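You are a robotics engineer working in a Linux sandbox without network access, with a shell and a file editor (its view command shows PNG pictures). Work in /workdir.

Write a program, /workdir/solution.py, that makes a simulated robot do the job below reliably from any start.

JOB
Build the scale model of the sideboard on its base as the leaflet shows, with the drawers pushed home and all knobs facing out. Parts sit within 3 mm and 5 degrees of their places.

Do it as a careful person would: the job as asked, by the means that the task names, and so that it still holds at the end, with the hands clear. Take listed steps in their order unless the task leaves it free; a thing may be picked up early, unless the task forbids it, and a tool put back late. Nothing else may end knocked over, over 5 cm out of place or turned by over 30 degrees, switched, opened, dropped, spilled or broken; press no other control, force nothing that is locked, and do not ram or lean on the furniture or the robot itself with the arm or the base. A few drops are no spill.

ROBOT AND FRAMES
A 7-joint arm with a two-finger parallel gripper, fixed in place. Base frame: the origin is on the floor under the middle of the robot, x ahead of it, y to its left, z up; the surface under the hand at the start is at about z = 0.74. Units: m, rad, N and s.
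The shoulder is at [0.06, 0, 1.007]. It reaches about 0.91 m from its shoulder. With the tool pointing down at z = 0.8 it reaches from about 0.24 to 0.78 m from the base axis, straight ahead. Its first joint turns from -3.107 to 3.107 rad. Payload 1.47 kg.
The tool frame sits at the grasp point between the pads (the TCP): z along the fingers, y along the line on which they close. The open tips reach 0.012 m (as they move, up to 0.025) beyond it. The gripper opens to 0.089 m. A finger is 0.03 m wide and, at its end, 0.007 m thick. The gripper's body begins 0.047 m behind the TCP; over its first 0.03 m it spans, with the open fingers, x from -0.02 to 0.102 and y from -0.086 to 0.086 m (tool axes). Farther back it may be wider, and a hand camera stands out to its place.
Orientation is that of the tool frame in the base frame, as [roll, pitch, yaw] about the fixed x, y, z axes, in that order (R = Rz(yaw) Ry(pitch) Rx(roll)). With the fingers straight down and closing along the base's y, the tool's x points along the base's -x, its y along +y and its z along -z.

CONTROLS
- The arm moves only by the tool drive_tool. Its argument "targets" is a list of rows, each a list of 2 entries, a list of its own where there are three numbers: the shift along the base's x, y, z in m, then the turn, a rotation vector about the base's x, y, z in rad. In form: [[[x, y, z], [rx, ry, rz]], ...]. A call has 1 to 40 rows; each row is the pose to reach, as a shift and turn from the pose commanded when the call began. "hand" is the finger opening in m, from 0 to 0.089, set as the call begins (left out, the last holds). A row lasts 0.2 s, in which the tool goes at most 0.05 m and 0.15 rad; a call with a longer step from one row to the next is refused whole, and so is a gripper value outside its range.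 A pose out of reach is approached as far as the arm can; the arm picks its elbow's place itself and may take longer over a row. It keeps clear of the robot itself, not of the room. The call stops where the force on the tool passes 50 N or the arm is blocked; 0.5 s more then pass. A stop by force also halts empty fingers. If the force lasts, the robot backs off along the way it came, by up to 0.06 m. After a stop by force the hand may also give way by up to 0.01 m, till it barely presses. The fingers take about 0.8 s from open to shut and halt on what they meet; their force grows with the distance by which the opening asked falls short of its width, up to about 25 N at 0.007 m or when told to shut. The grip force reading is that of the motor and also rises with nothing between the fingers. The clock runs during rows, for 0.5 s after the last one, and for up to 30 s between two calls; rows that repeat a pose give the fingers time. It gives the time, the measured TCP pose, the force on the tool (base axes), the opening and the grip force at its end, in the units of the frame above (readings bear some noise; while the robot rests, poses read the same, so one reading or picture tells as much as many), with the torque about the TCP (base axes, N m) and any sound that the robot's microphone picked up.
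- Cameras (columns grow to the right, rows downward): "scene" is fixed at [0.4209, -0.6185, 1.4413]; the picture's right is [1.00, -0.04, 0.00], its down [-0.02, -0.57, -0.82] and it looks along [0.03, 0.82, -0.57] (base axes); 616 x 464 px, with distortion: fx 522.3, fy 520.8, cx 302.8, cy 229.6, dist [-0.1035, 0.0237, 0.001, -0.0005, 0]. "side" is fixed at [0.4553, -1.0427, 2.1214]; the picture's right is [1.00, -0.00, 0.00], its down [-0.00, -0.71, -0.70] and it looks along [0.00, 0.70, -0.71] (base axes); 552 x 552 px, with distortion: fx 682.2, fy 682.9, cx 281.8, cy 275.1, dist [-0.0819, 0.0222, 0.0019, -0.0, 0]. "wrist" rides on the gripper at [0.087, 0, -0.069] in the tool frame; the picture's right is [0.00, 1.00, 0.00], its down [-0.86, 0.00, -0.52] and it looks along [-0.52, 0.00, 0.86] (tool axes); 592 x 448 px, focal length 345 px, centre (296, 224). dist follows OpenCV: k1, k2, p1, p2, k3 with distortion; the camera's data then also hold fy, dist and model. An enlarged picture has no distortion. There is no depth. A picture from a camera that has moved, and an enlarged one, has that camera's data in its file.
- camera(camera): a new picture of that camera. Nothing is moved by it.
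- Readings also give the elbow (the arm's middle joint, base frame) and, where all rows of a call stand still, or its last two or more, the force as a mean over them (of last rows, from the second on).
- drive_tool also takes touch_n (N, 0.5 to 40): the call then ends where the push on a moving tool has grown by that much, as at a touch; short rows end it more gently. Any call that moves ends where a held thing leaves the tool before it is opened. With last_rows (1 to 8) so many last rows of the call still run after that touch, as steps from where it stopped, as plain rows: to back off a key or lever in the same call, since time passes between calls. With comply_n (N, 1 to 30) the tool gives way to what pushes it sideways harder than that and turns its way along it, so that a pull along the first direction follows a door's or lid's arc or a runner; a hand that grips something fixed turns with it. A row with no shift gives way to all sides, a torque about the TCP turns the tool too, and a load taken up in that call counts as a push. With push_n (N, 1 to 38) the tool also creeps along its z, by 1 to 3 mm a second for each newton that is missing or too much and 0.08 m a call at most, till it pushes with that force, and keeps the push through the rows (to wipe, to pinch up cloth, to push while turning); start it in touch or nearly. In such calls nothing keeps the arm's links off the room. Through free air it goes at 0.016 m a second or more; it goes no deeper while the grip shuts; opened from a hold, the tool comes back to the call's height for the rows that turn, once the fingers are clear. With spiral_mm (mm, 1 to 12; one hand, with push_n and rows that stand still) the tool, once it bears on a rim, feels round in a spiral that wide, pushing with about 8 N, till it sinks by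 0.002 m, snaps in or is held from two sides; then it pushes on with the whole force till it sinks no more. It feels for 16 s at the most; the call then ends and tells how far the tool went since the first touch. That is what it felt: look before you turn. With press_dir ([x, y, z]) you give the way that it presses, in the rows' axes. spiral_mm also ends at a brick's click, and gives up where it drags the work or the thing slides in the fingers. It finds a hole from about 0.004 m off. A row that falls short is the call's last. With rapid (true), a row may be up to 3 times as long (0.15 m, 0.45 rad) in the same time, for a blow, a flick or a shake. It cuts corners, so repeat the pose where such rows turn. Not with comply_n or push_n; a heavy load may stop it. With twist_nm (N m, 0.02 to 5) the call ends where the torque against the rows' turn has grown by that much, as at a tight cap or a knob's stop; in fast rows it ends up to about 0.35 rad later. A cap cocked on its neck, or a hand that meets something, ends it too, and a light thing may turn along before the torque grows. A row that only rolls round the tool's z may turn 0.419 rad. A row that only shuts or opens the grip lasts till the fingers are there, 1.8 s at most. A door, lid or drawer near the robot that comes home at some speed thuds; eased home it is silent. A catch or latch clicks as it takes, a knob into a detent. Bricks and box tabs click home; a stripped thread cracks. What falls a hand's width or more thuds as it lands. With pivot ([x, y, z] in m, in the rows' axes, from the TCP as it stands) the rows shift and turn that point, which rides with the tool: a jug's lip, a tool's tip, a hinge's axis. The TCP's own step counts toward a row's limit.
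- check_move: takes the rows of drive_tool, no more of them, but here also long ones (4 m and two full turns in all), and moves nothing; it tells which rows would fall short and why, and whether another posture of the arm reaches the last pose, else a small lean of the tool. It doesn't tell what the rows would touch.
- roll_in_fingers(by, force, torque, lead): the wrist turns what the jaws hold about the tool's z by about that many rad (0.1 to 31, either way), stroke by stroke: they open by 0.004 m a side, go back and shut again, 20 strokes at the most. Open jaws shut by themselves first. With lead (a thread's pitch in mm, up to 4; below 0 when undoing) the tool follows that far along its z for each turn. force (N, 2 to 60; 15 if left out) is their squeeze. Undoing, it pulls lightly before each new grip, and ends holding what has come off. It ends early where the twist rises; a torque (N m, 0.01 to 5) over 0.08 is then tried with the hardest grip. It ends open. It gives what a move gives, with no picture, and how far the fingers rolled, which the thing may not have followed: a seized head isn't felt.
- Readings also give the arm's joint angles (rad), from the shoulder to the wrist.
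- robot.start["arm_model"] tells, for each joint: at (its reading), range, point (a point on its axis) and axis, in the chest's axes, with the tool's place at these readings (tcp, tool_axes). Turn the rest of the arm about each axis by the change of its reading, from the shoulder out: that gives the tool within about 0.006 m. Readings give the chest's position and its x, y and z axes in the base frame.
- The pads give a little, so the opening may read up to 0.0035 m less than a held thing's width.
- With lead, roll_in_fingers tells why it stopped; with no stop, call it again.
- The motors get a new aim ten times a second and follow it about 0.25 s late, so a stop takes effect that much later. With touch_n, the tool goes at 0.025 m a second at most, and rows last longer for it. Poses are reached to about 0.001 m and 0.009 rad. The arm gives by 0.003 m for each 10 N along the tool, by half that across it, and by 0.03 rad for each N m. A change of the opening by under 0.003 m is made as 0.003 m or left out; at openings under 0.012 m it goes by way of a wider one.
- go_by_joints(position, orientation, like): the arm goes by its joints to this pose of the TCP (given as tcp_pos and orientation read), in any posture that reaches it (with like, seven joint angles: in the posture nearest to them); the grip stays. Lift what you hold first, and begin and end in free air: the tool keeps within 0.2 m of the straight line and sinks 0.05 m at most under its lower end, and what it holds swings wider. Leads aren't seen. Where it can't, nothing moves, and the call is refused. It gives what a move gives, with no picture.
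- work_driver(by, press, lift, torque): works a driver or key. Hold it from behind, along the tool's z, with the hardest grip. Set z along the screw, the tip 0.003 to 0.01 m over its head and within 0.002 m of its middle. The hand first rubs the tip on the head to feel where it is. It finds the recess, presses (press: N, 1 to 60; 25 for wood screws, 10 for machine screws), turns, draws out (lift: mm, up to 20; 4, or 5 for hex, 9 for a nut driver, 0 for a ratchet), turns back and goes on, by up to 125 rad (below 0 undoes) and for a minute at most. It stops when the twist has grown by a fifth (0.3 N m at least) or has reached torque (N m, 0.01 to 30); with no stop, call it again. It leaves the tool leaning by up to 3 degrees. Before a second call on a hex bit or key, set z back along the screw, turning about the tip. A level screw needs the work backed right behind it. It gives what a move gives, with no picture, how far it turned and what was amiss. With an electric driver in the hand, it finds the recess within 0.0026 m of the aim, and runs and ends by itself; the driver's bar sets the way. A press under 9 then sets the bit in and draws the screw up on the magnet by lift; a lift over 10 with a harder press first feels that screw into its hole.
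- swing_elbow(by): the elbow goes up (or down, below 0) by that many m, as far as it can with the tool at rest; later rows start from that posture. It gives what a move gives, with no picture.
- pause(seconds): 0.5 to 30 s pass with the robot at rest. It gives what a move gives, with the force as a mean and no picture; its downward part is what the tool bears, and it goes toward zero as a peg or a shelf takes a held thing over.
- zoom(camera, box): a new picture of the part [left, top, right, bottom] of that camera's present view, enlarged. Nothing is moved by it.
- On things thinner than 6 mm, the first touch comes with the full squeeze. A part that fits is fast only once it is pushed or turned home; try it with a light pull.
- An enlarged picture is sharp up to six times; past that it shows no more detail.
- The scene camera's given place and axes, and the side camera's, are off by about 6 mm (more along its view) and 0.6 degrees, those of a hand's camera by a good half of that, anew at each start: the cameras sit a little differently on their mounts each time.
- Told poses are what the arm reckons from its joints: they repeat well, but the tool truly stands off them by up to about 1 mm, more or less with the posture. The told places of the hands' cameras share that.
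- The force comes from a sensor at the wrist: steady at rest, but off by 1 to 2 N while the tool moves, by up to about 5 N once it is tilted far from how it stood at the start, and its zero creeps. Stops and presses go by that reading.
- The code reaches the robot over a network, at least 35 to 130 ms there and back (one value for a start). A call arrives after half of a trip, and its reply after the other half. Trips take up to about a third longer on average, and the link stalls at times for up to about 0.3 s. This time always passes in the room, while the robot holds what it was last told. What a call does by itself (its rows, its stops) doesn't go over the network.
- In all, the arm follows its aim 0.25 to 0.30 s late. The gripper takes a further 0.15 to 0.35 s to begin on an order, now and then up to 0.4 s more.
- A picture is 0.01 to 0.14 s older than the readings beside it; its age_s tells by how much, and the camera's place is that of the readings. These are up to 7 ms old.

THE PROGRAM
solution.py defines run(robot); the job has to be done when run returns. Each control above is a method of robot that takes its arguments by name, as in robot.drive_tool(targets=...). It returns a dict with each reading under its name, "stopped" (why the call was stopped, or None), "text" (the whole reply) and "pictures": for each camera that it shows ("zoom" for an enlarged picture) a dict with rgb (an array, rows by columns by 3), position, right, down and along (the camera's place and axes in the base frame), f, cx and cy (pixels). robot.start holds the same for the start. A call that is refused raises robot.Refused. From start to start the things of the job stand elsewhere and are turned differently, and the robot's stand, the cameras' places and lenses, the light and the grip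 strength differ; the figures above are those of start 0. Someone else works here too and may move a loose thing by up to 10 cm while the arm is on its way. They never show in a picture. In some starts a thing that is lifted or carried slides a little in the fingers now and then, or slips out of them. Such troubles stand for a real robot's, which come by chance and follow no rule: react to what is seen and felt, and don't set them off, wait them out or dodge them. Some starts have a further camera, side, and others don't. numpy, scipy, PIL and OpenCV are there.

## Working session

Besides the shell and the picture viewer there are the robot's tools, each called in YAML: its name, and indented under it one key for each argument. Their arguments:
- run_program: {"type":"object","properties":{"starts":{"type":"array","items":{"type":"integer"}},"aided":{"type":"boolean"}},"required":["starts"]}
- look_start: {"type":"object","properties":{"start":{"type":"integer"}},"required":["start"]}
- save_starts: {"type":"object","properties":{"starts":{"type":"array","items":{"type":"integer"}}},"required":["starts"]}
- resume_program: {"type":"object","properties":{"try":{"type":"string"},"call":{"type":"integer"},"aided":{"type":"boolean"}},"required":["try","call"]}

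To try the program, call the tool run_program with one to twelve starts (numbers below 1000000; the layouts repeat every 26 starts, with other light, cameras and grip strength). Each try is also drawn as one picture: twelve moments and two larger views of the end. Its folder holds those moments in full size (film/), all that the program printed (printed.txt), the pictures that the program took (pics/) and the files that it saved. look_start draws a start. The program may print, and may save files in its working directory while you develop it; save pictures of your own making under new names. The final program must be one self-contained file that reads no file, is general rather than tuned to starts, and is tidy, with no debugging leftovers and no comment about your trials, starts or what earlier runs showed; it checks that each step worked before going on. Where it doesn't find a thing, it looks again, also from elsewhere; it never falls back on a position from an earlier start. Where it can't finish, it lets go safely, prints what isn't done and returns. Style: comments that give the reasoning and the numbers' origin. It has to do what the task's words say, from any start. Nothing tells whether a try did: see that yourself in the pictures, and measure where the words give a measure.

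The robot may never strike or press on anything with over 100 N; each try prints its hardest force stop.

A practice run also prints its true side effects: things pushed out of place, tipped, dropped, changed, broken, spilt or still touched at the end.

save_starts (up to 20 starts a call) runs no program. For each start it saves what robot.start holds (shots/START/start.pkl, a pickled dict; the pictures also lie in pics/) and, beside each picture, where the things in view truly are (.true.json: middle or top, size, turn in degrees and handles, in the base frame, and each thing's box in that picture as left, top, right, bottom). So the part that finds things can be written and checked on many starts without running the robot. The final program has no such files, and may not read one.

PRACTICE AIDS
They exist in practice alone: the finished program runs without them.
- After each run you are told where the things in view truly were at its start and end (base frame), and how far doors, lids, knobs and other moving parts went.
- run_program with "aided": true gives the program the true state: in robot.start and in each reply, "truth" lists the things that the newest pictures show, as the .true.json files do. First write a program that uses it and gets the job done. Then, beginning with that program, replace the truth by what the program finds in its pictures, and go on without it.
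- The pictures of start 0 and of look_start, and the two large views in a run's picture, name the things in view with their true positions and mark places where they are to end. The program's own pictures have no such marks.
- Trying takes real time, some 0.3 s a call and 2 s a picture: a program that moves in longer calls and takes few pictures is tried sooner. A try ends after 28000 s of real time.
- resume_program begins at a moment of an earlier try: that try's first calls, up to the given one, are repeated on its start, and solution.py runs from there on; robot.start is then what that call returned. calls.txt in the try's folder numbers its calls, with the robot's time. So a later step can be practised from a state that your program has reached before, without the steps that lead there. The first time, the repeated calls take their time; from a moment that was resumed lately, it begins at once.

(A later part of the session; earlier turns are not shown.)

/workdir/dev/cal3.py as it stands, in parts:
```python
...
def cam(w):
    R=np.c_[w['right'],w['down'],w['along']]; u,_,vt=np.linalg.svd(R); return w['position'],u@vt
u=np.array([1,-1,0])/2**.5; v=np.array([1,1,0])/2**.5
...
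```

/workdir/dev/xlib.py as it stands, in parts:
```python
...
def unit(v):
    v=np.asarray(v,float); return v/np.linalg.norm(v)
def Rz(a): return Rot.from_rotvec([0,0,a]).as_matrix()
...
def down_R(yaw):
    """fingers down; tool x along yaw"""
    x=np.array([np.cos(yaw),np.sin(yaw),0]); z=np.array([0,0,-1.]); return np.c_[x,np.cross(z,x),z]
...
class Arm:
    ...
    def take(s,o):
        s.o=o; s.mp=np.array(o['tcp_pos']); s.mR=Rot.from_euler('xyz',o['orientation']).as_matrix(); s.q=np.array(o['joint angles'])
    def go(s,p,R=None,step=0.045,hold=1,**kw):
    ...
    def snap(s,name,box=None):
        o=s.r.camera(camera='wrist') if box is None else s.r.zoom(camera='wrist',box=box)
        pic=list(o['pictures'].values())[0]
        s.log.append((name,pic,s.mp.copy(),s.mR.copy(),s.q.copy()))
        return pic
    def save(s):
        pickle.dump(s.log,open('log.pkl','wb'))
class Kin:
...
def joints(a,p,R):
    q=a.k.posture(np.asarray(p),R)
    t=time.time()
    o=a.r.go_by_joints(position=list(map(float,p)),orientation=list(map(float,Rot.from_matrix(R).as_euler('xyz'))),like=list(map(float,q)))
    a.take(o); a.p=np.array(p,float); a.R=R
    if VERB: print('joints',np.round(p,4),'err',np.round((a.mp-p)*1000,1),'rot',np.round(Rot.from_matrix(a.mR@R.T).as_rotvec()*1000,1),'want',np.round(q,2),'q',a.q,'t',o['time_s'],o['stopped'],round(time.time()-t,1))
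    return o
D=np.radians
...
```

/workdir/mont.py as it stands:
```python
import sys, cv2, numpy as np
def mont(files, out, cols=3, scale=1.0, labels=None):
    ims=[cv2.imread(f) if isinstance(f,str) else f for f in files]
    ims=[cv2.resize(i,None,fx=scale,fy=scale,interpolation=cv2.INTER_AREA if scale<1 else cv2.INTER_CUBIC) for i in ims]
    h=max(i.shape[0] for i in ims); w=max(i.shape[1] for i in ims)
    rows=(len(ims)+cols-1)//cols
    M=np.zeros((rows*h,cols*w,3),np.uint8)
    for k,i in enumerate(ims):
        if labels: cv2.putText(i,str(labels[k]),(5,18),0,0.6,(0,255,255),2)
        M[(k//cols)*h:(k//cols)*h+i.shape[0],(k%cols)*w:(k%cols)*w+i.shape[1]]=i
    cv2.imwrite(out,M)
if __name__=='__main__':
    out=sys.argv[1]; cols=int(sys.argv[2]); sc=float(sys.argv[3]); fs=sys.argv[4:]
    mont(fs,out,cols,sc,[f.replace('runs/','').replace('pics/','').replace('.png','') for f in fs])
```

```bash
cd /workdir; cat > dev/rect.py <<'EOF'
import pickle,numpy as np,cv2,sys
from scipy.spatial.transform import Rotation as Rot
sys.path.insert(0,'/workdir')
from mont import mont
def cam(w,X):
    R=np.c_[w['right'],w['down'],w['along']]; u,_,vt=np.linalg.svd(R); R=u@vt
    return w['position']+R@X[:3],R@Rot.from_rotvec(X[3:6]).as_matrix()
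def rect(w,X,o,u,v,ur,vr,s=8,tick=5,gain=1):
    """picture on the plane o+a*u+b*v, a in ur, b in vr (mm), s px per mm; v is up"""
    c,R=cam(w,X)
    a=ur[0]+(np.arange(int((ur[1]-ur[0])*s))+.5)/s; b=vr[1]-(np.arange(int((vr[1]-vr[0])*s))+.5)/s
    A,B=np.meshgrid(a,b); P=np.asarray(o)+A[...,None]*np.asarray(u)/1e3+B[...,None]*np.asarray(v)/1e3
    y=(P-c)@R; px=y[...,0]/y[...,2]*w['f']+w['cx']-.5; py=y[...,1]/y[...,2]*w['f']+w['cy']-.5
    im=cv2.remap(np.ascontiguousarray(w['rgb'][:,:,::-1]),px.astype(np.float32),py.astype(np.float32),cv2.INTER_CUBIC)
    if gain!=1: im=np.clip(255*(im/255.)**(1/gain),0,255).astype(np.uint8)
    ov=im.copy()
    for t in range(int(np.ceil(ur[0]/tick))*tick,int(ur[1])+1,tick):
        x=int((t-ur[0])*s); cv2.line(ov,(x,0),(x,im.shape[0]),(255,255,0),1)
    for t in range(int(np.ceil(vr[0]/tick))*tick,int(vr[1])+1,tick):
        y=int((vr[1]-t)*s); cv2.line(ov,(0,y),(im.shape[1],y),(255,255,0),1)
    im=cv2.addWeighted(im,.7,ov,.3,0)
    for t in range(int(np.ceil(ur[0]/tick))*tick,int(ur[1])+1,tick):
        if (t//tick)%2==0: cv2.putText(im,str(t),(int((t-ur[0])*s)+2,12),0,.4,(0,255,255),1)
    for t in range(int(np.ceil(vr[0]/tick))*tick,int(vr[1])+1,tick):
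        if (t//tick)%2==0: cv2.putText(im,str(t),(2,int((vr[1]-t)*s)-2),0,.4,(0,255,255),1)
    return im
def ax(d):
    d=np.radians(d); return np.array([np.cos(d),np.sin(d),0]),np.array([-np.sin(d),np.cos(d),0])
Z=np.array([0,0,1.])
def hcat(ims):
    h=max(i.shape[0] for i in ims); return np.hstack([np.pad(i,((0,h-i.shape[0]),(0,6),(0,0))) for i in ims])
def vcat(ims):
    h=max(i.shape[1] for i in ims); return np.vstack([np.pad(i,((0,6),(0,h-i.shape[1]),(0,0))) for i in ims])
EOF
python3 - <<'EOF'
import sys; sys.path.insert(0,'dev')
from rect import *
X=np.load('dev/X0.npy'); L=[l[1] for l in pickle.load(open('runs/005_start0/log.pkl','rb'))]
u,v=ax(-45.08); B=np.array([0.4144,0.3423,0.7717])
a=rect(L[6],X,B,u,v,(140,190),(-50,50),10)
u,v=ax(-50); W=np.array([0.089,0.406,0.845])
b=rect(L[9],X,W,u,v,(-15,15),(-50,50),10)
b2=rect(L[10],X,W,u,v,(-15,15),(-50,50),10)
c=rect(L[11],X,np.array([0.089,0.406,0.8])+u*0.005,v,Z,(-45,45),(-45,55),10,gain=1.6)
cv2.imwrite('v/a.png',hcat([a,b,b2,c]))
EOF
```

```text
(no output)
```

View /workdir/v/a.png

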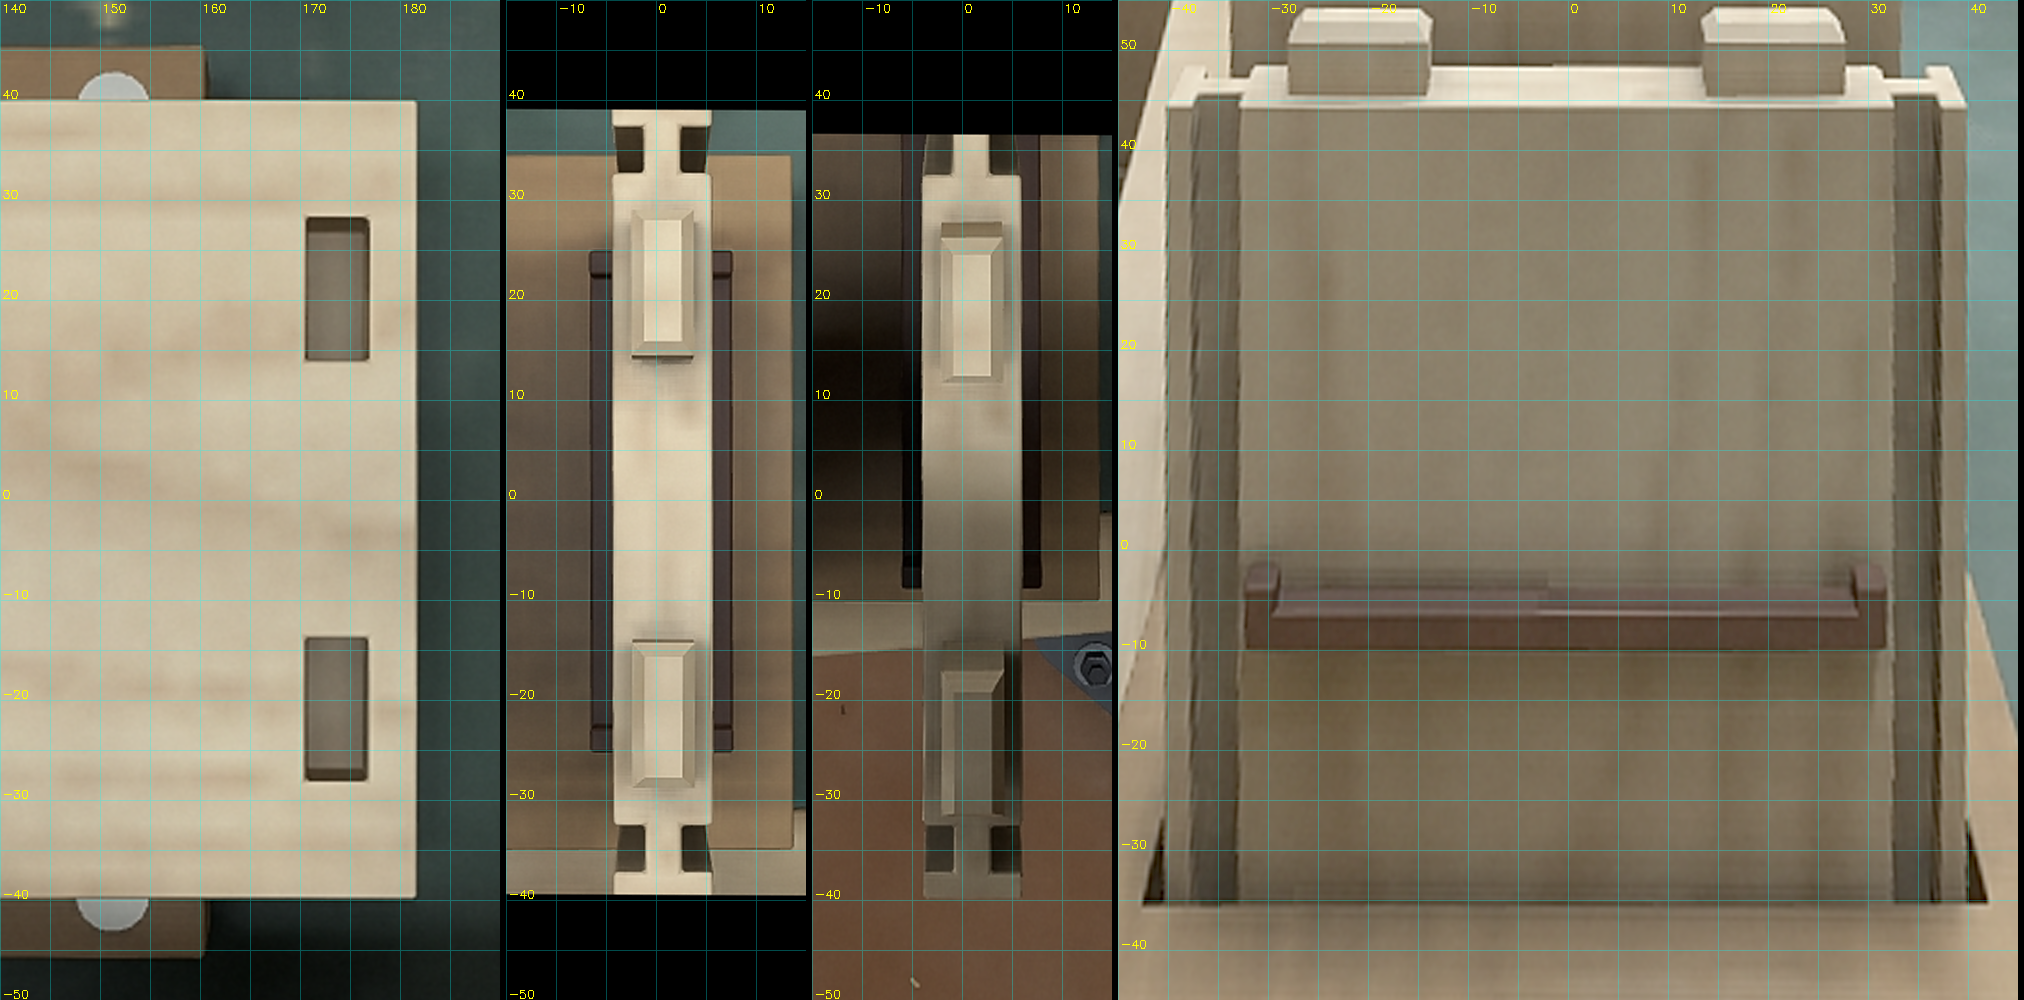

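```bash
cd /workdir; python3 - <<'EOF'
import sys; sys.path.insert(0,'dev')
from rect import *
X=np.load('dev/X0.npy'); L=[l[1] for l in pickle.load(open('runs/005_start0/log.pkl','rb'))]
u,v=ax(-101); C=np.array([0.705,-0.038,0.74])
a=rect(L[21],X,C+Z*0.036,u,v,(-35,35),(-45,45),8)
b=rect(L[22],X,C+u*0.0275,v,Z,(-45,45),(-5,50),8,gain=1.8)
b2=rect(L[22],X,C+u*0.0305,v,Z,(-45,-15),(-5,50),8,gain=2.2)
b3=rect(L[22],X,C,v,Z,(-45,-15),(-5,50),8,gain=1.5)
u,v=ax(-47); K=np.array([0.566,0.076,0.793])-v*0.076
c=rect(L[19],X,K-v*0.002,u,Z,(-55,55),(-40,50),7,gain=1.5)
d=rect(L[20],X,K+v*0.038,v,Z,(-20,15),(10,50),8,gain=1.5)
e=rect(L[18],X,np.array([0.566,0.076,0.837]),v,u,(-95,125),(-55,55),5)
cv2.imwrite('v/a.png',vcat([hcat([a,b,b2,b3]),hcat([c,e])]))
EOF
```

```text
(no output)
```

View /workdir/v/a.png

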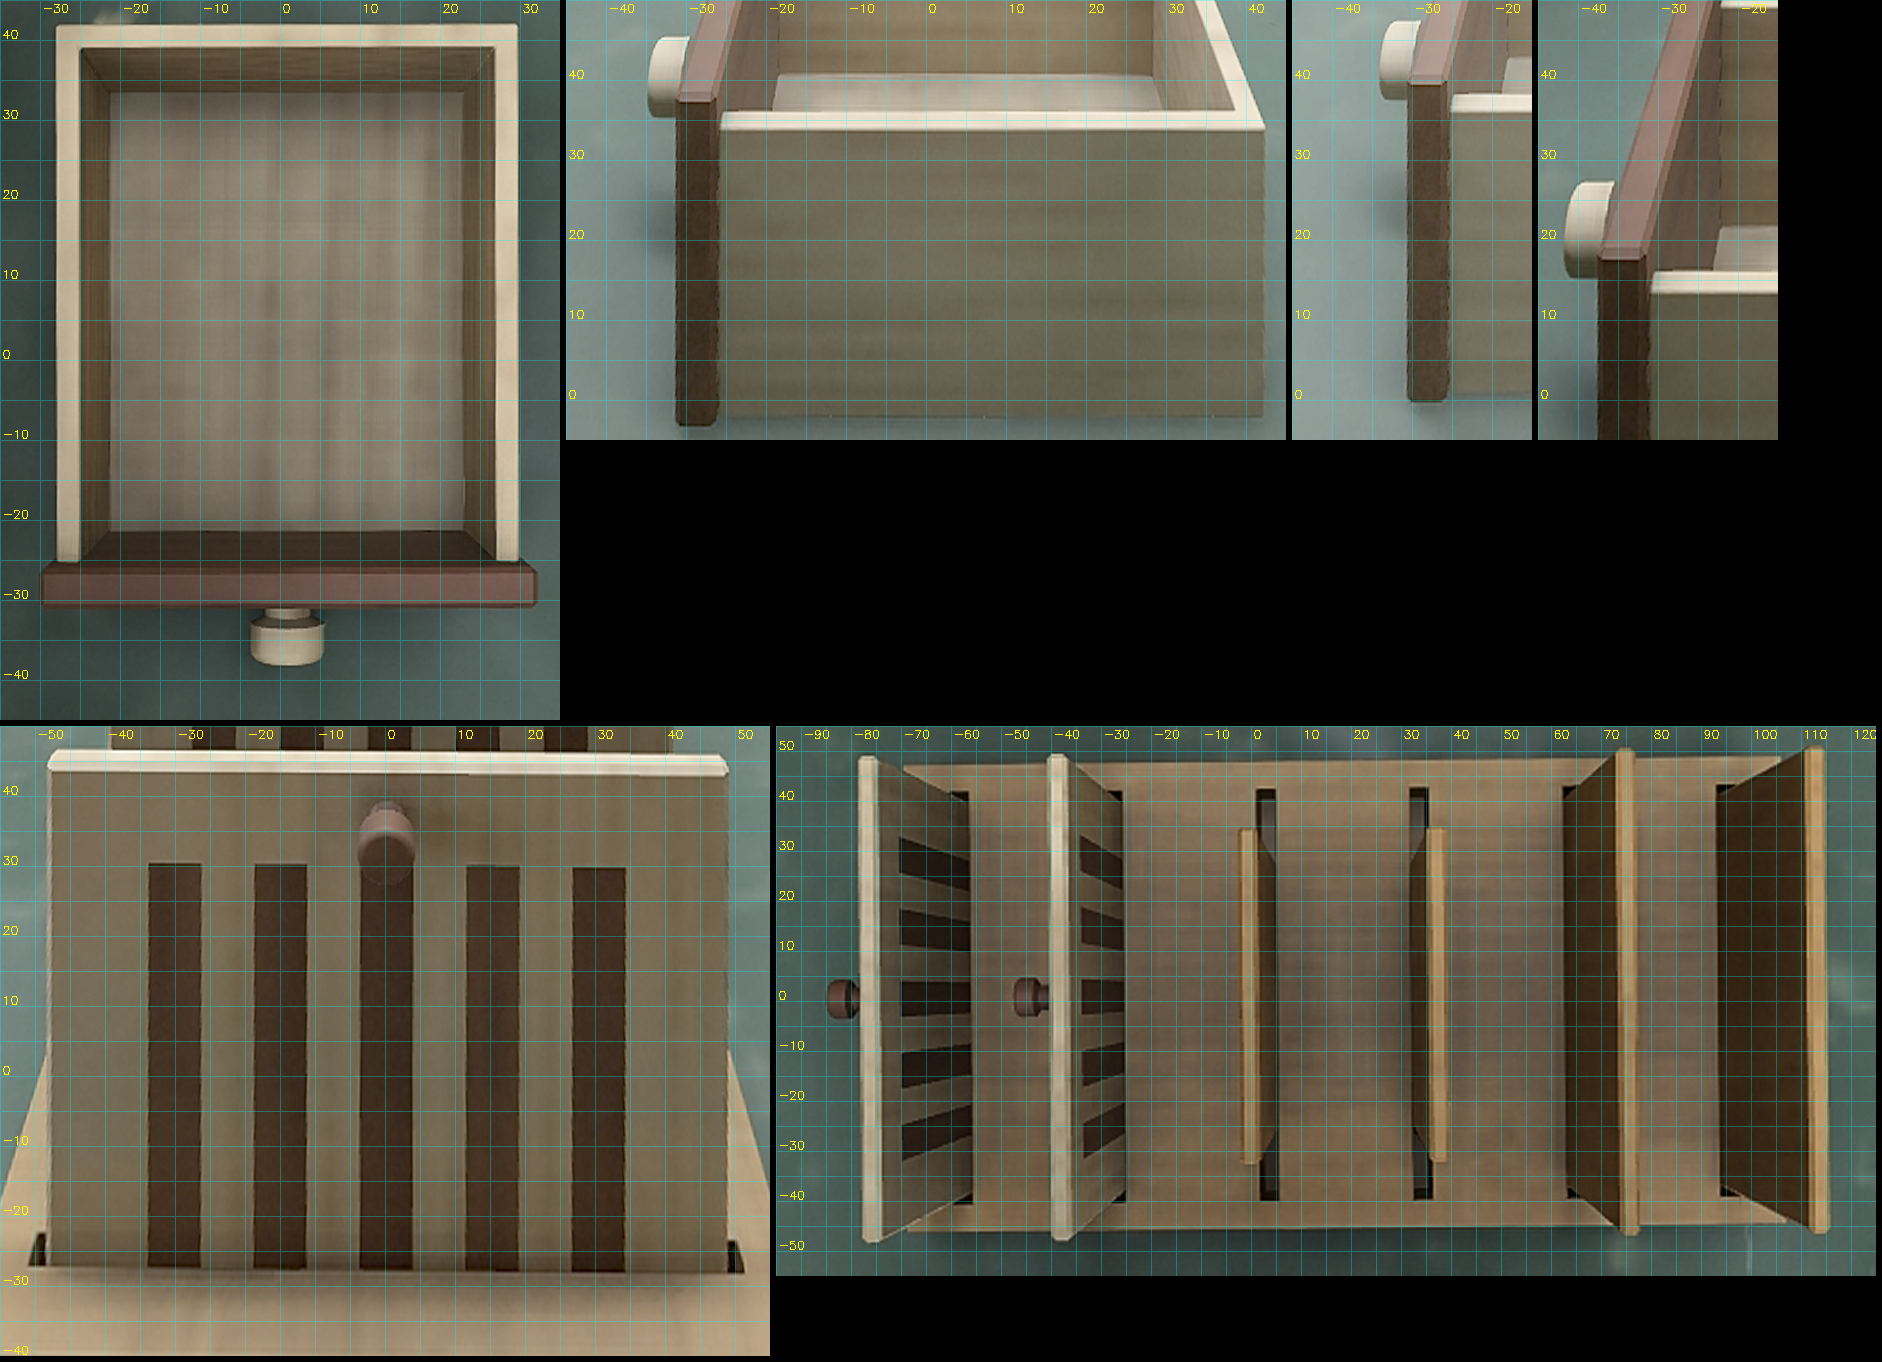

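```bash
cd /workdir; python3 - <<'EOF'
import sys; sys.path.insert(0,'dev')
from rect import *
X=np.load('dev/X0.npy'); L=[l[1] for l in pickle.load(open('runs/003_start0/log.pkl','rb'))]
u,v=ax(-45.08); B=np.array([0.4144,0.3423,0.75])
a=rect(L[2],X,B,u,v,(-220,220),(-220,60),3,tick=10)
L=[l[1] for l in pickle.load(open('runs/005_start0/log.pkl','rb'))]
u,v=ax(-65); S=np.array([0.105,0.662,0.761])
b=rect(L[17],X,S+u*(0.109+0.0305),v,Z,(-35,35),(-25,15),9,gain=1.4)
c=rect(L[16],X,S+Z*0.003,u,v,(-60,160),(-35,130),3,tick=10)
cv2.imwrite('v/a.png',hcat([a,vcat([b,c])]))
EOF
```

```text
(no output)
```

View /workdir/v/a.png

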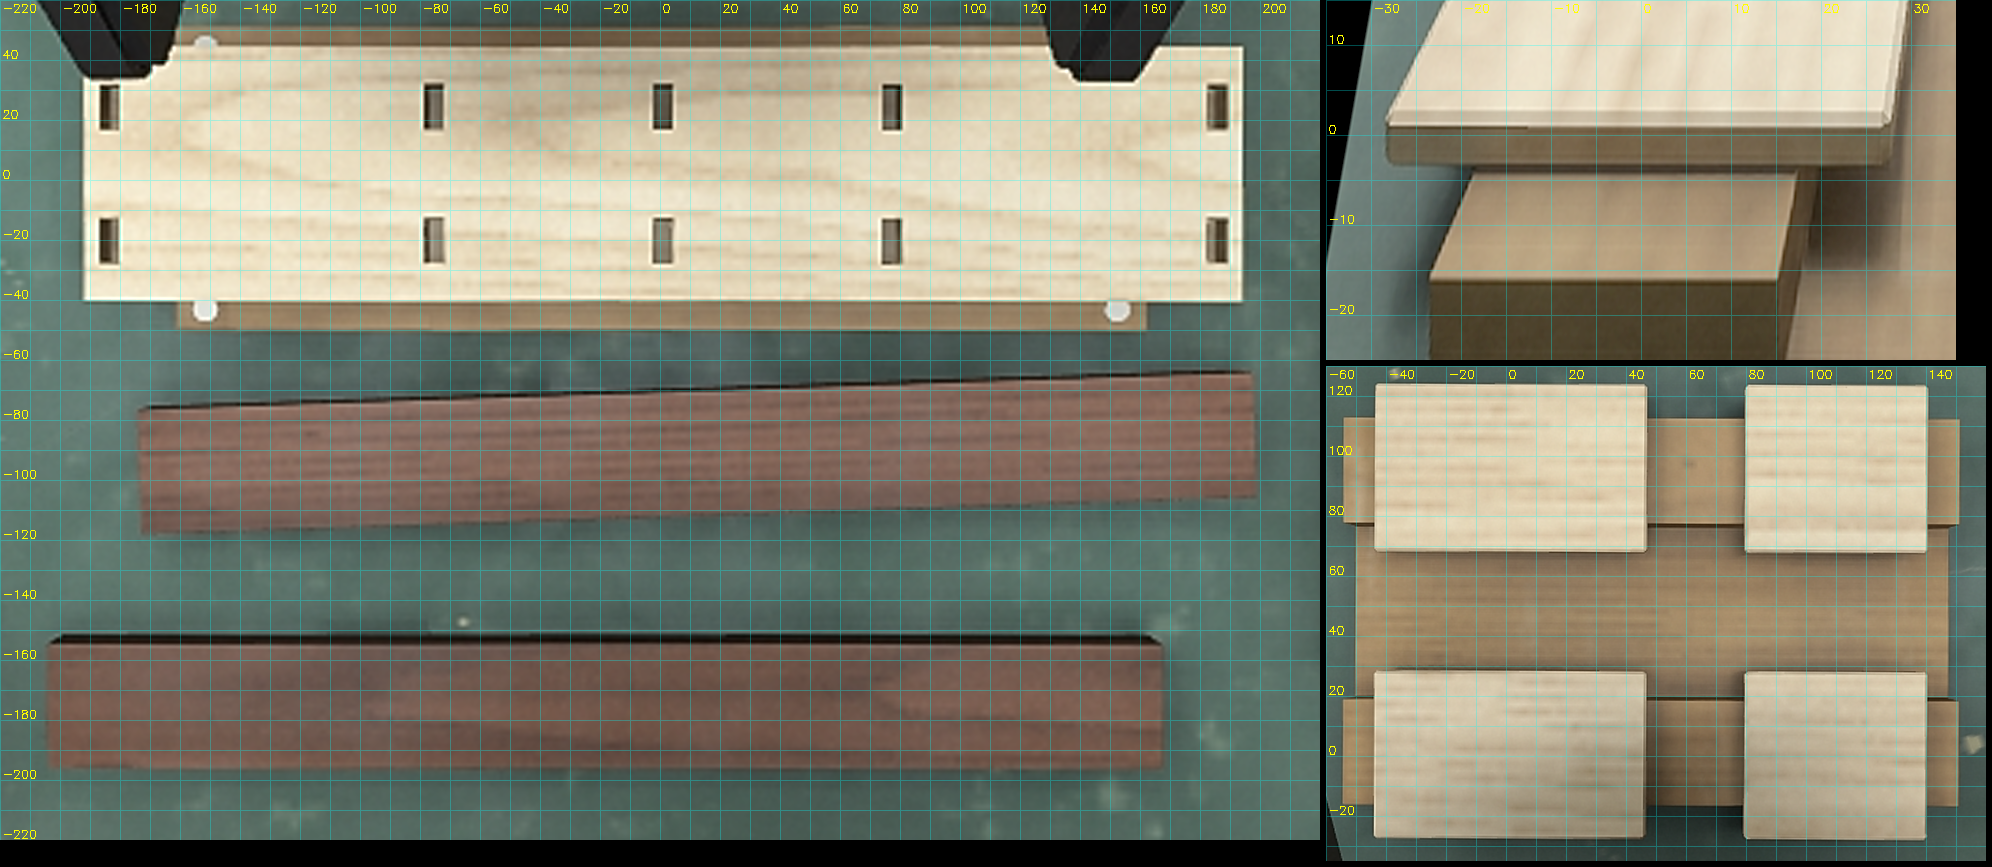

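```bash
cd /workdir/dev; cat >> xlib.py <<'EOF'
def szoom(a,name,P,k,camn='scene'):
    c=a.r.start['pictures'][camn]; y=np.c_[c['right'],c['down'],c['along']].T@(np.asarray(P)-c['position'])
    x=y[:2]/y[2]; x=x*(1+c['dist'][0]*(x@x)); u=x[0]*c['f']+c['cx']; v=x[1]*c['f']+c['cy']; h,w=c['rgb'].shape[:2]
    u=np.clip(u,w/2/k,w-w/2/k); v=np.clip(v,h/2/k,h-h/2/k)
    o=a.r.zoom(camera=camn,box=[u-w/2/k,v-h/2/k,u+w/2/k,v+h/2/k]); a.log.append((name,o['pictures']['zoom'],a.mp.copy(),a.mR.copy(),a.q.copy()))
def grip(a,w):
    o=a.r.drive_tool(targets=[[[0,0,0],[0,0,0]]],hand=w); a.take(o); print('grip',w,o['gripper_width'],o['grip_force'],o['time_s']); return o
EOF
cat > e1.py <<'EOF'
def run(robot):
    a=Arm(robot); a.k=Kin(robot.start)
    c=np.array(robot.start['pictures']['scene']['position'])
    P=np.array([0.45,-0.12,1.06]); d=unit(P-c); y=unit(np.cross([0,0,1],d)); z=np.cross(d,y); R=np.c_[d,y,z]
    if R[2,2]>0: R=np.c_[d,-y,-z]
    a.go([a.p[0],a.p[1],1.1]); joints(a,P,R)
    for w in (0.089,0.056,0.04,0.01,0.0):
        grip(a,w); szoom(a,'g%g'%w,P-R[:,2]*0.03,4); a.snap('w%g'%w)
    R2=R@Rz(np.pi/2)
    joints(a,P,R2); szoom(a,'gside',P-R[:,2]*0.04,3)
    B=np.array([0.4144,0.3423,0.7717])
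    joints(a,B+[0,0,.15],down_R(D(45)))
    for w in (0.0,0.01,0.04,0.056,0.07):
        a.go(B+[0,0,.035]+np.array([1,-1,0])*0.025,hand=w,hold=5)
        o=a.go(a.p-[0,0,.03],touch_n=3,step=0.002); print(w,o['gripper_width'],o['tcp_pos'],o['contact_force'],o['time_s'])
        if w==0: print(o['text'])
    u=np.array([1,-1,0])/2**.5; v=np.array([1,1,0])/2**.5
    C=B+u*.012-v*.091; C[2]=0.85
    a.go(a.p+[0,0,.1]); joints(a,C,down_R(D(-43.2)))
    a.go(C-[0,0,.03],hand=0.06,hold=4)
    a.go([C[0],C[1],0.768],hold=2); a.snap('plank')
    grip(a,0.0); a.snap('plank held')
    o=a.go([C[0],C[1],0.95],hold=4); print(o['text']); a.snap('plank up')
    a.go([0.45,0.0,1.1]); 
    a.go([0.45,-0.15,1.22],down_R(0.0)); 
    for k in (1,2,3):
        a.go(a.p,Rot.from_rotvec([-D(35),0,0]).as_matrix()@a.R,hold=3)
    szoom(a,'under',a.p,1.5); szoom(a,'under',a.p,6); szoom(a,'under',a.p+[0.16,0,0],6)
    print(a.o['text'])
    a.save()
EOF
cat xlib.py e1.py > ../solution.py
```

```text
(no output)
```

run_program:
  starts: [0]
  aided: true

```text
start 0: the program ran to its end; ended at 60 s after 47 calls; force stops 0; side effects: model top is still touched; picture: runs/006_start0/film.png
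truly, at the start (base frame, m): model end middle [-0.001, 0.512, 0.8], turned -50.0 degrees; model divider middle [-0.03, 0.547, 0.8], turned -50.0 degrees; model divider middle [0.029, 0.476, 0.8], turned -50.0 degrees; model divider middle [0.089, 0.406, 0.8], turned -50.0 degrees; model end middle [0.059, 0.441, 0.8], turned 130.0 degrees; wide model shelf middle [0.105, 0.662, 0.761], turned -65.0 degrees; wide model backboard middle [0.622, 0.127, 0.793], turned -47.0 degrees; narrow model shelf middle [0.151, 0.563, 0.761], turned -65.0 degrees; narrow model backboard middle [0.566, 0.076, 0.793], turned -47.0 degrees; narrow model shelf middle [0.238, 0.603, 0.761], turned -65.0 degrees; narrow model backboard middle [0.594, 0.101, 0.793], turned -47.0 degrees; wide model shelf middle [0.192, 0.702, 0.761], turned -65.0 degrees; wide model backboard middle [0.65, 0.153, 0.793], turned -47.0 degrees; model drawer middle [0.705, -0.038, 0.76], turned -101.0 degrees; model drawer middle [0.824, 0.173, 0.76], turned 14.0 degrees; model drawer middle [0.609, 0.307, 0.76], turned 51.0 degrees
truly, at the end (base frame, m): model end middle [-0.001, 0.512, 0.8], turned -50.0 degrees; model divider middle [-0.03, 0.547, 0.8], turned -50.0 degrees; model divider middle [0.029, 0.476, 0.8], turned -50.0 degrees; model divider middle [0.089, 0.406, 0.8], turned -50.0 degrees; model end middle [0.059, 0.441, 0.8], turned 130.0 degrees; wide model shelf middle [0.105, 0.662, 0.761], turned -65.0 degrees; wide model backboard middle [0.622, 0.127, 0.793], turned -47.0 degrees; narrow model shelf middle [0.151, 0.563, 0.761], turned -65.0 degrees; narrow model backboard middle [0.566, 0.076, 0.793], turned -47.0 degrees; narrow model shelf middle [0.238, 0.603, 0.761],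 turned -65.0 degrees; narrow model backboard middle [0.594, 0.101, 0.793], turned -47.0 degrees; wide model shelf middle [0.192, 0.702, 0.761], turned -65.0 degrees; wide model backboard middle [0.65, 0.153, 0.793], turned -47.0 degrees; model drawer middle [0.705, -0.038, 0.76], turned -101.0 degrees; model drawer middle [0.824, 0.173, 0.76], turned 14.0 degrees; model drawer middle [0.609, 0.307, 0.76], turned 51.0 degrees
n the row's line, as far along as the tool got
0.0 0.0 [0.4393, 0.3177, 0.7959] [-0.1, 0.3, 0.1] 20.4
time_s: 20.4
tcp_pos: [0.4393, 0.3177, 0.7959]
orientation: [3.14, -0.002, 0.78]
contact_force: [-0.1, 0.3, 0.1]
moment: [-0.07, 0.02, 0.0]
gripper_width: 0.0
grip_force: 20.5
joint angles: [0.684, 0.34, 0.014, 2.142, -0.01, 0.66, -0.075]
elbow: [0.1741, 0.0942, 1.2661]
joints allow a turn about the tool's z of: [3.84, -3.665]
chest position: [-0.0001, 0.0, 1.0069]
chest axes: [[1.0, 0.0, 0.0], [0.0, 1.0, 0.0], [0.0, 0.0, 1.0]]
stopped in row 8: the force on the tool changed by as much as was asked; the commanded pose now lies on the row's line, as far along as the tool got
STOP stopped in row 8: the force on the tool changed by as much as was asked; the commanded pose now lies on the row's line, as far along as the tool got
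0.01 0.0099 [0.4395, 0.3172, 0.7968] [0.0, 0.1, 0.4] 24.3
STOP stopped in row 8: the force on the tool changed by as much as was asked; the commanded pose now lies on the row's line, as far along as the tool got
0.04 0.04 [0.4398, 0.3172, 0.7958] [0.2, 0.4, 0.4] 28.3
STOP stopped in row 10: the force on the tool changed by as much as was asked; the commanded pose now lies on the row's line, as far along as the tool got
0.056 0.056 [0.4393, 0.3174, 0.7937] [0.2, 0.2, 0.5] 32.6
STOP stopped in row 11: the force on the tool changed by as much as was asked; the commanded pose now lies on the row's line, as far along as the tool got
0.07 0.0701 [0.4392, 0.3174, 0.7905] [-0.1, 0.3, 0.4] 37.0
grip 0.0 0.0416 25.0 46.0
time_s: 48.5
tcp_pos: [0.3584, 0.2694, 0.9498]
orientation: [-3.138, 0.0, -0.756]
contact_force: [0.2, 0.5, -1.1]
mean force: [0.18, 0.06, -0.9]
moment: [-0.07, 0.03, 0.0]
gripper_width: 0.0416
grip_force: 24.9
joint angles: [0.684, -0.208, 0.047, 2.313, 0.01, 1.033, 1.48]
elbow: [0.052, -0.004, 1.305]
joints allow a turn about the tool's z of: [1.571, -4.712]
chest position: [-0.0001, 0.0, 1.0069]
chest axes: [[1.0, 0.0, 0.0], [0.0, 1.0, 0.0], [0.0, 0.0, 1.0]]
time_s: 59.6
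tcp_pos: [0.4503, -0.1498, 1.2202]
orientation: [1.312, 0.0, 0.002]
contact_force: [-0.5, -0.4, -1.0]
mean force: [-0.58, -0.39, -1.05]
moment: [0.04, 0.01, 0.01]
gripper_width: 0.0416
grip_force: 25.1
joint angles: [0.456, -0.162, -0.148, 2.281, -1.663, 1.976, 0.494]
elbow: [0.067, -0.0051, 1.3049]
joints allow a turn about the tool's z of: [2.443, -3.491]
chest position: [-0.0001, 0.0, 1.0069]
chest axes: [[1.0, 0.0, 0.0], [0.0, 1.0, 0.0], [0.0, 0.0, 1.0]]
```

```bash
cd /workdir; cat > dev/show.py <<'EOF'
import pickle,cv2,numpy as np,sys,glob
sys.path.insert(0,'/workdir')
from mont import mont
L=pickle.load(open(glob.glob('/workdir/runs/%s_*/log.pkl'%sys.argv[1])[0],'rb'))
idx=eval(sys.argv[2]) if len(sys.argv)>2 else range(len(L))
mont([np.ascontiguousarray(L[i][1]['rgb'][:,:,::-1]) for i in idx],'/workdir/v/a.png',int(sys.argv[3]) if len(sys.argv)>3 else 3,float(sys.argv[4]) if len(sys.argv)>4 else 1,[f'{i} {L[i][0]}' for i in idx])
EOF
python3 dev/show.py 006 "[0,2,4,6,10,7,9,11,13,14,15,16]" 4 0.8; head -30 runs/006*/printed.txt
```

```text
grip 0.089 0.0888 0.2 4.4
grip 0.056 0.056 0.1 5.9
grip 0.04 0.04 0.1 7.2
grip 0.01 0.0099 0.0 8.8
grip 0.0 0.0 20.0 10.1
STOP stopped in row 8: the force on the tool changed by as much as was asked; the commanded pose now lies on the row's line, as far along as the tool got
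0.0 0.0 [0.4393, 0.3177, 0.7959] [-0.1, 0.3, 0.1] 20.4
time_s: 20.4
tcp_pos: [0.4393, 0.3177, 0.7959]
orientation: [3.14, -0.002, 0.78]
contact_force: [-0.1, 0.3, 0.1]
moment: [-0.07, 0.02, 0.0]
gripper_width: 0.0
grip_force: 20.5
joint angles: [0.684, 0.34, 0.014, 2.142, -0.01, 0.66, -0.075]
elbow: [0.1741, 0.0942, 1.2661]
joints allow a turn about the tool's z of: [3.84, -3.665]
chest position: [-0.0001, 0.0, 1.0069]
chest axes: [[1.0, 0.0, 0.0], [0.0, 1.0, 0.0], [0.0, 0.0, 1.0]]
stopped in row 8: the force on the tool changed by as much as was asked; the commanded pose now lies on the row's line, as far along as the tool got
STOP stopped in row 8: the force on the tool changed by as much as was asked; the commanded pose now lies on the row's line, as far along as the tool got
0.01 0.0099 [0.4395, 0.3172, 0.7968] [0.0, 0.1, 0.4] 24.3
STOP stopped in row 8: the force on the tool changed by as much as was asked; the commanded pose now lies on the row's line, as far along as the tool got
0.04 0.04 [0.4398, 0.3172, 0.7958] [0.2, 0.4, 0.4] 28.3
STOP stopped in row 10: the force on the tool changed by as much as was asked; the commanded pose now lies on the row's line, as far along as the tool got
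0.056 0.056 [0.4393, 0.3174, 0.7937] [0.2, 0.2, 0.5] 32.6
STOP stopped in row 11: the force on the tool changed by as much as was asked; the commanded pose now lies on the row's line, as far along as the tool got
0.07 0.0701 [0.4392, 0.3174, 0.7905] [-0.1, 0.3, 0.4] 37.0
grip 0.0 0.0416 25.0 46.0
time_s: 48.5
```

View /workdir/v/a.png

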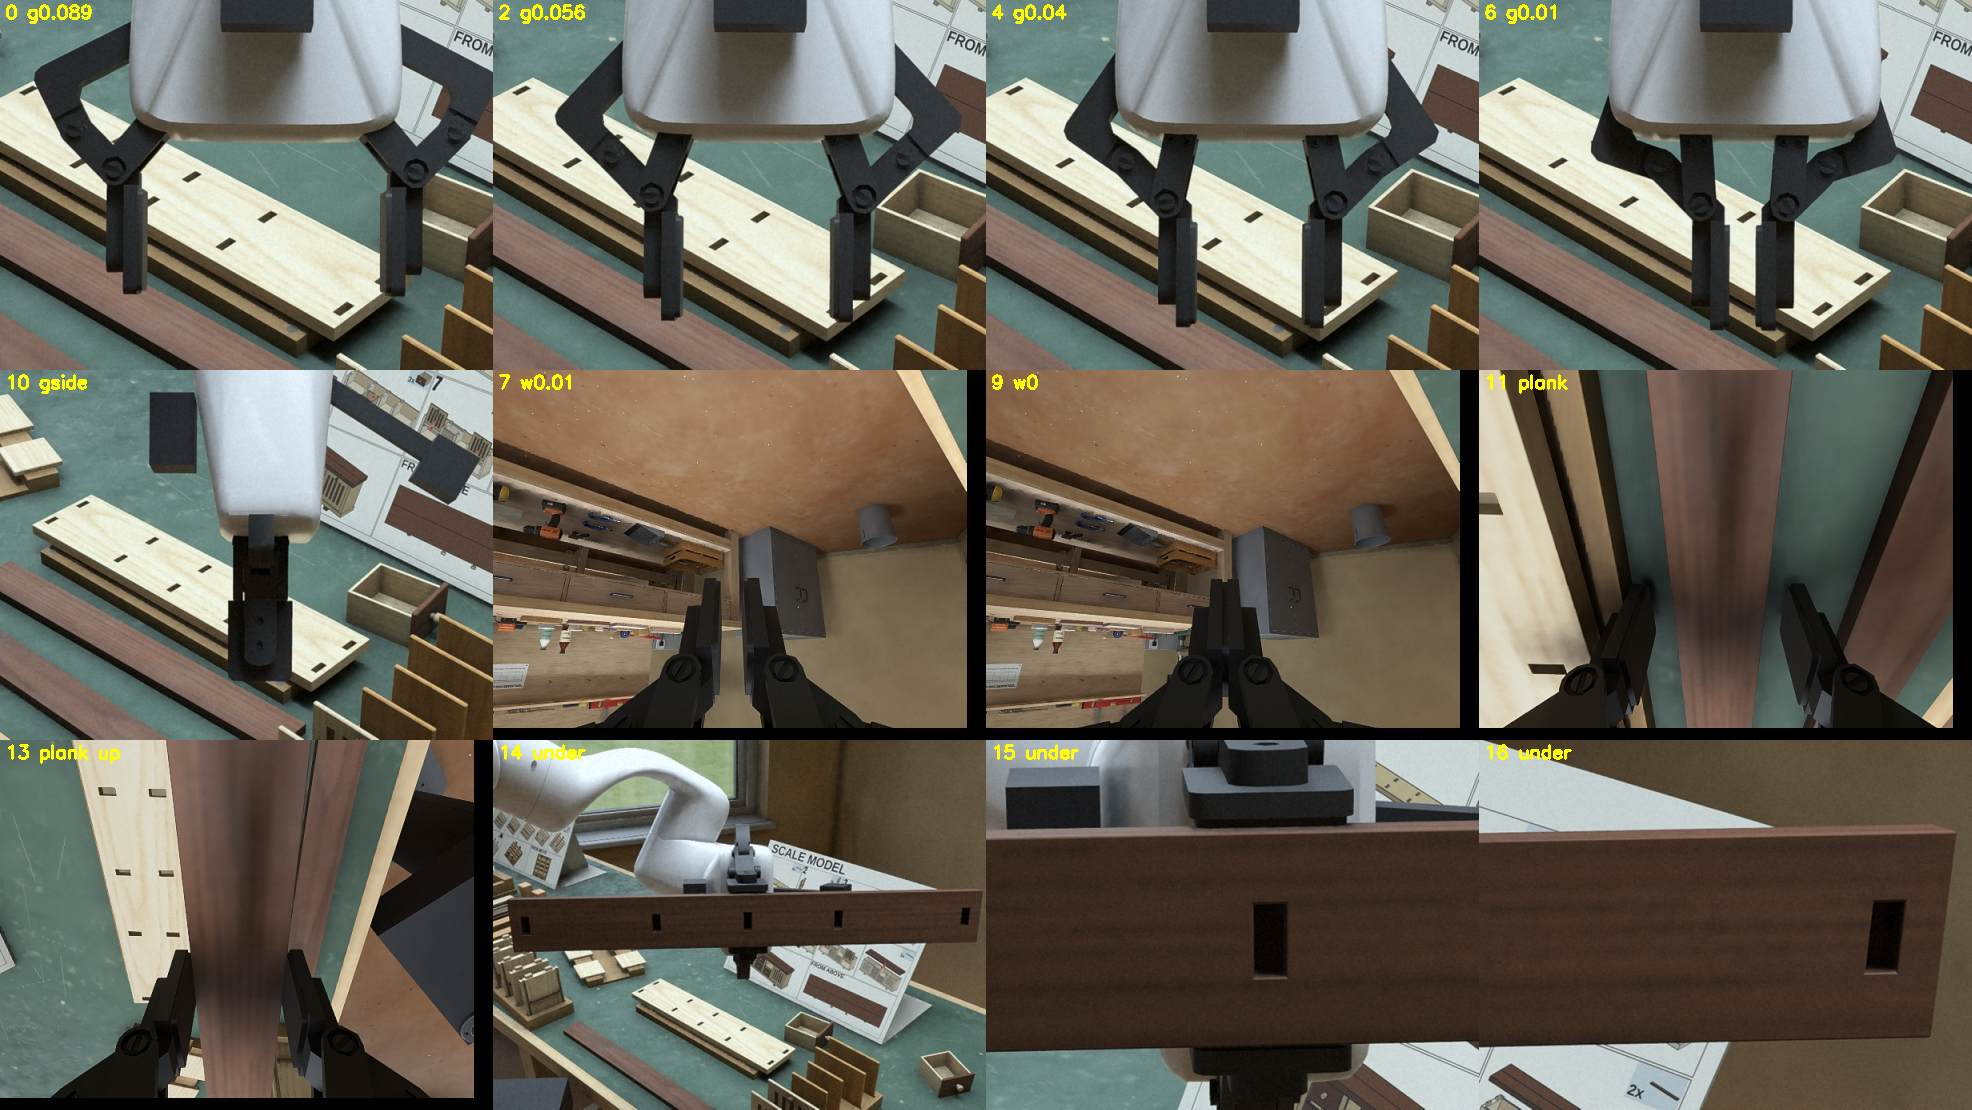

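```bash
cd /workdir
python3 - <<'EOF'
import sys,pickle; sys.path.insert(0,'dev')
from xlib import *
np.set_printoptions(precision=2,suppress=True,linewidth=200)
P=np.array([0.0865,0,-0.0695]); a=np.arcsin(.517); CR=np.array([[0,1,0],[-np.cos(a),0,-np.sin(a)],[-np.sin(a),0,np.cos(a)]]).T
rows=[]
for r in ['004','005','006']:
  for n,w,p,R,q in pickle.load(open(f'runs/{r}_start0/log.pkl','rb'))[(12 if r=='004' else 0):]:
    if np.linalg.norm(w['position']-p)>0.2: continue
    Rc=np.c_[w['right'],w['down'],w['along']]; u,_,vt=np.linalg.svd(Rc); Rc=u@vt
    H=Rc@CR.T; hp=w['position']-H@P
    rows.append((n,p,(hp-p)*1000,Rot.from_matrix(H@R.T).as_rotvec()*1000,q,R,w['position']-p,Rc))
for r in rows[::2]: print(r[0],r[1],r[2],r[3],r[4])
A=np.vstack([np.c_[r[5],np.eye(3)] for r in rows]); b=np.concatenate([r[6] for r in rows]); x=np.linalg.lstsq(A,b,rcond=None)[0]; print(x*1000,(A@x-b).std()*1000)
EOF
```

```text
leafz [0.42 0.32 1.02] [ 0.37 -0.84  0.3 ] [ 0.72 -3.53  1.82] [ 0.41 -0.3   0.29  2.39  0.22  0.56  2.92]
basez [0.35 0.3  0.97] [ 0.88 -0.5   0.19] [ 0.23 -2.87  1.19] [ 0.8  -0.48  0.    2.71 -0.02  0.38  0.03]
basez [0.41 0.3  0.97] [ 0.53 -0.69  0.52] [ 1.31 -1.95  0.41] [ 0.53  0.08 -0.05  1.98  0.54  1.31 -2.08]
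basez [0.35 0.36 0.97] [ 0.71 -0.91  0.26] [ 1.64 -0.39  1.22] [ 0.98  0.09  0.16  1.96 -0.54  1.33  2.11]
basez [0.42 0.34 0.97] [ 0.27 -0.88  0.13] [ 1.29 -2.39  1.05] [ 0.64  0.54  0.05  1.28  0.15  1.83 -2.8 ]
basez [0.43 0.38 0.96] [ 0.91 -0.76 -0.29] [ 0.64 -2.03  1.53] [ 0.82  0.17 -0.02  1.85  0.01  1.11  0.01]
basez [0.33 0.38 0.97] [ 0.63 -0.26  0.01] [ 0.48 -1.23  0.6 ] [ 0.82 -0.02  0.11  2.06  0.02  1.09 -1.44]
basez [0.43 0.28 0.96] [ 0.6  -1.1   0.16] [-0.5  -0.08  1.47] [ 0.59 -0.02  0.07  2.07 -0.02  1.09  1.46]
basez [0.36 0.27 0.96] [ 0.56 -0.79  0.07] [ 0.4  -2.3   1.11] [ 0.67 -0.21  0.07  2.27  0.    1.1   2.65]
basez [0.39 0.31 0.87] [ 0.87 -0.5  -0.13] [ 0.77 -0.3   0.89] [ 0.85 -0.09 -0.06  2.72  0.14 -0.04 -0.14]
basez [0.42 0.34 0.86] [ 0.85 -1.24 -0.01] [ 1.59 -0.53  1.37] [ 0.78  0.21 -0.02  2.12 -0.02  0.81  1.56]
basez [0.5  0.43 1.07] [ 1.16 -1.    0.15] [ 0.49 -0.86  1.95] [ 0.76  0.52  0.01  1.06  0.    1.54 -0.01]
mortz [0.5  0.19 0.84] [ 0.79 -0.27  0.08] [ 0.31 -0.89  0.57] [ 0.5   0.11 -0.02  2.46  1.27  0.17 -1.52]
wtopz [0.06 0.38 0.92] [ 0.74 -0.24  0.05] [ 0.47 -0.85  0.95] [ 1.65 -0.38  0.11  2.68 -0.72  0.69  1.59]
wsidez [0.16 0.32 0.91] [ 0.64 -0.86  0.06] [ 0.36 -2.76  1.74] [ 0.99 -0.5   0.04  2.75  0.69  0.84  1.44]
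wsidez [0.16 0.32 0.91] [ 0.64 -0.86  0.06] [ 0.5  -2.9   1.72] [ 0.99 -0.5   0.04  2.75  0.69  0.84  1.44]
wfrontz [0.16 0.53 0.93] [ 0.44 -1.2  -0.07] [ 0.93 -1.07  1.56] [1.24 0.62 0.02 1.27 0.25 1.67 0.54]
ssidez [0.23 0.5  0.89] [ 0.54 -1.04  0.09] [ 1.21 -1.    1.19] [ 1.17  0.12 -0.03  2.24  0.76  0.58  1.67]
doorz [ 0.45 -0.03  0.92] [ 0.08 -0.79  0.14] [ 0.82 -1.38  0.87] [-0.18 -0.32  0.01  2.58  0.41  0.72  1.92]
dtopz [ 0.71 -0.    0.86] [ 0.67 -0.9   0.13] [ 0.48 -1.07  1.97] [ 0.16  0.94  0.03  1.   -0.53  1.44  2.08]
w0.089 [ 0.45 -0.12  1.06] [ 0.86 -0.87 -0.16] [ 0.14 -1.18  1.58] [ 0.05 -0.26  0.    2.15 -0.66  1.38 -1.29]
w0.04 [ 0.45 -0.12  1.06] [ 0.76 -0.97 -0.27] [ 0.24 -1.19  1.58] [ 0.05 -0.26  0.    2.15 -0.66  1.38 -1.29]
w0 [ 0.45 -0.12  1.06] [ 0.76 -0.87 -0.27] [ 0.24 -1.19  1.58] [ 0.05 -0.26  0.    2.15 -0.66  1.38 -1.29]
plank held [0.36 0.27 0.77] [ 0.68 -0.86 -0.21] [-0.33 -1.37  0.51] [ 0.7   0.17  0.03  2.5  -0.01  0.46  1.5 ]
[ 86.71  -0.   -69.25   0.5   -0.83   0.26] 0.1669495652822544
```

```bash
cd /workdir; python3 - <<'EOF'
import sys; sys.path.insert(0,'dev')
from rect import *
from scipy.optimize import least_squares
X=np.load('dev/X0.npy'); L3=[l[1] for l in pickle.load(open('runs/003_start0/log.pkl','rb'))]; L=[l[1] for l in pickle.load(open('runs/005_start0/log.pkl','rb'))]
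u,v=ax(-50); a=rect(L3[1],X,np.array([0.0295,0.4765,0.764]),u,v,(-130,130),(-60,60),3.5,tick=10)
u,v=ax(-47); b=rect(L[18],X,np.array([0.58,0.0885,0.764]),v,u,(-130,130),(-70,70),3.5,tick=10)
u,v=ax(-45.08); c=rect(L[8],X,np.array([0.4144,0.3423,0.74])-v*0.04,u,Z,(100,200),(-25,45),6,gain=1.8)
u,v=ax(-43.2); B=np.array([0.4144,0.3423,0.74]); u0,v0=ax(-45.08); d=rect(L3[5],X,B+u0*.012-v0*.091-v*0.0208,u,Z,(-20,20),(-10,20),10,gain=1.8)
L4=[l[1] for l in pickle.load(open('runs/004_start0/log.pkl','rb'))]
e=cv2.imread('runs/002_start0/pics/001_zoom.png'); f=L4[0]['rgb'][:,:,::-1]
cv2.imwrite('v/a.png',vcat([hcat([a,c,d]),hcat([b,f])]))
EOF
```

```text
(no output)
```

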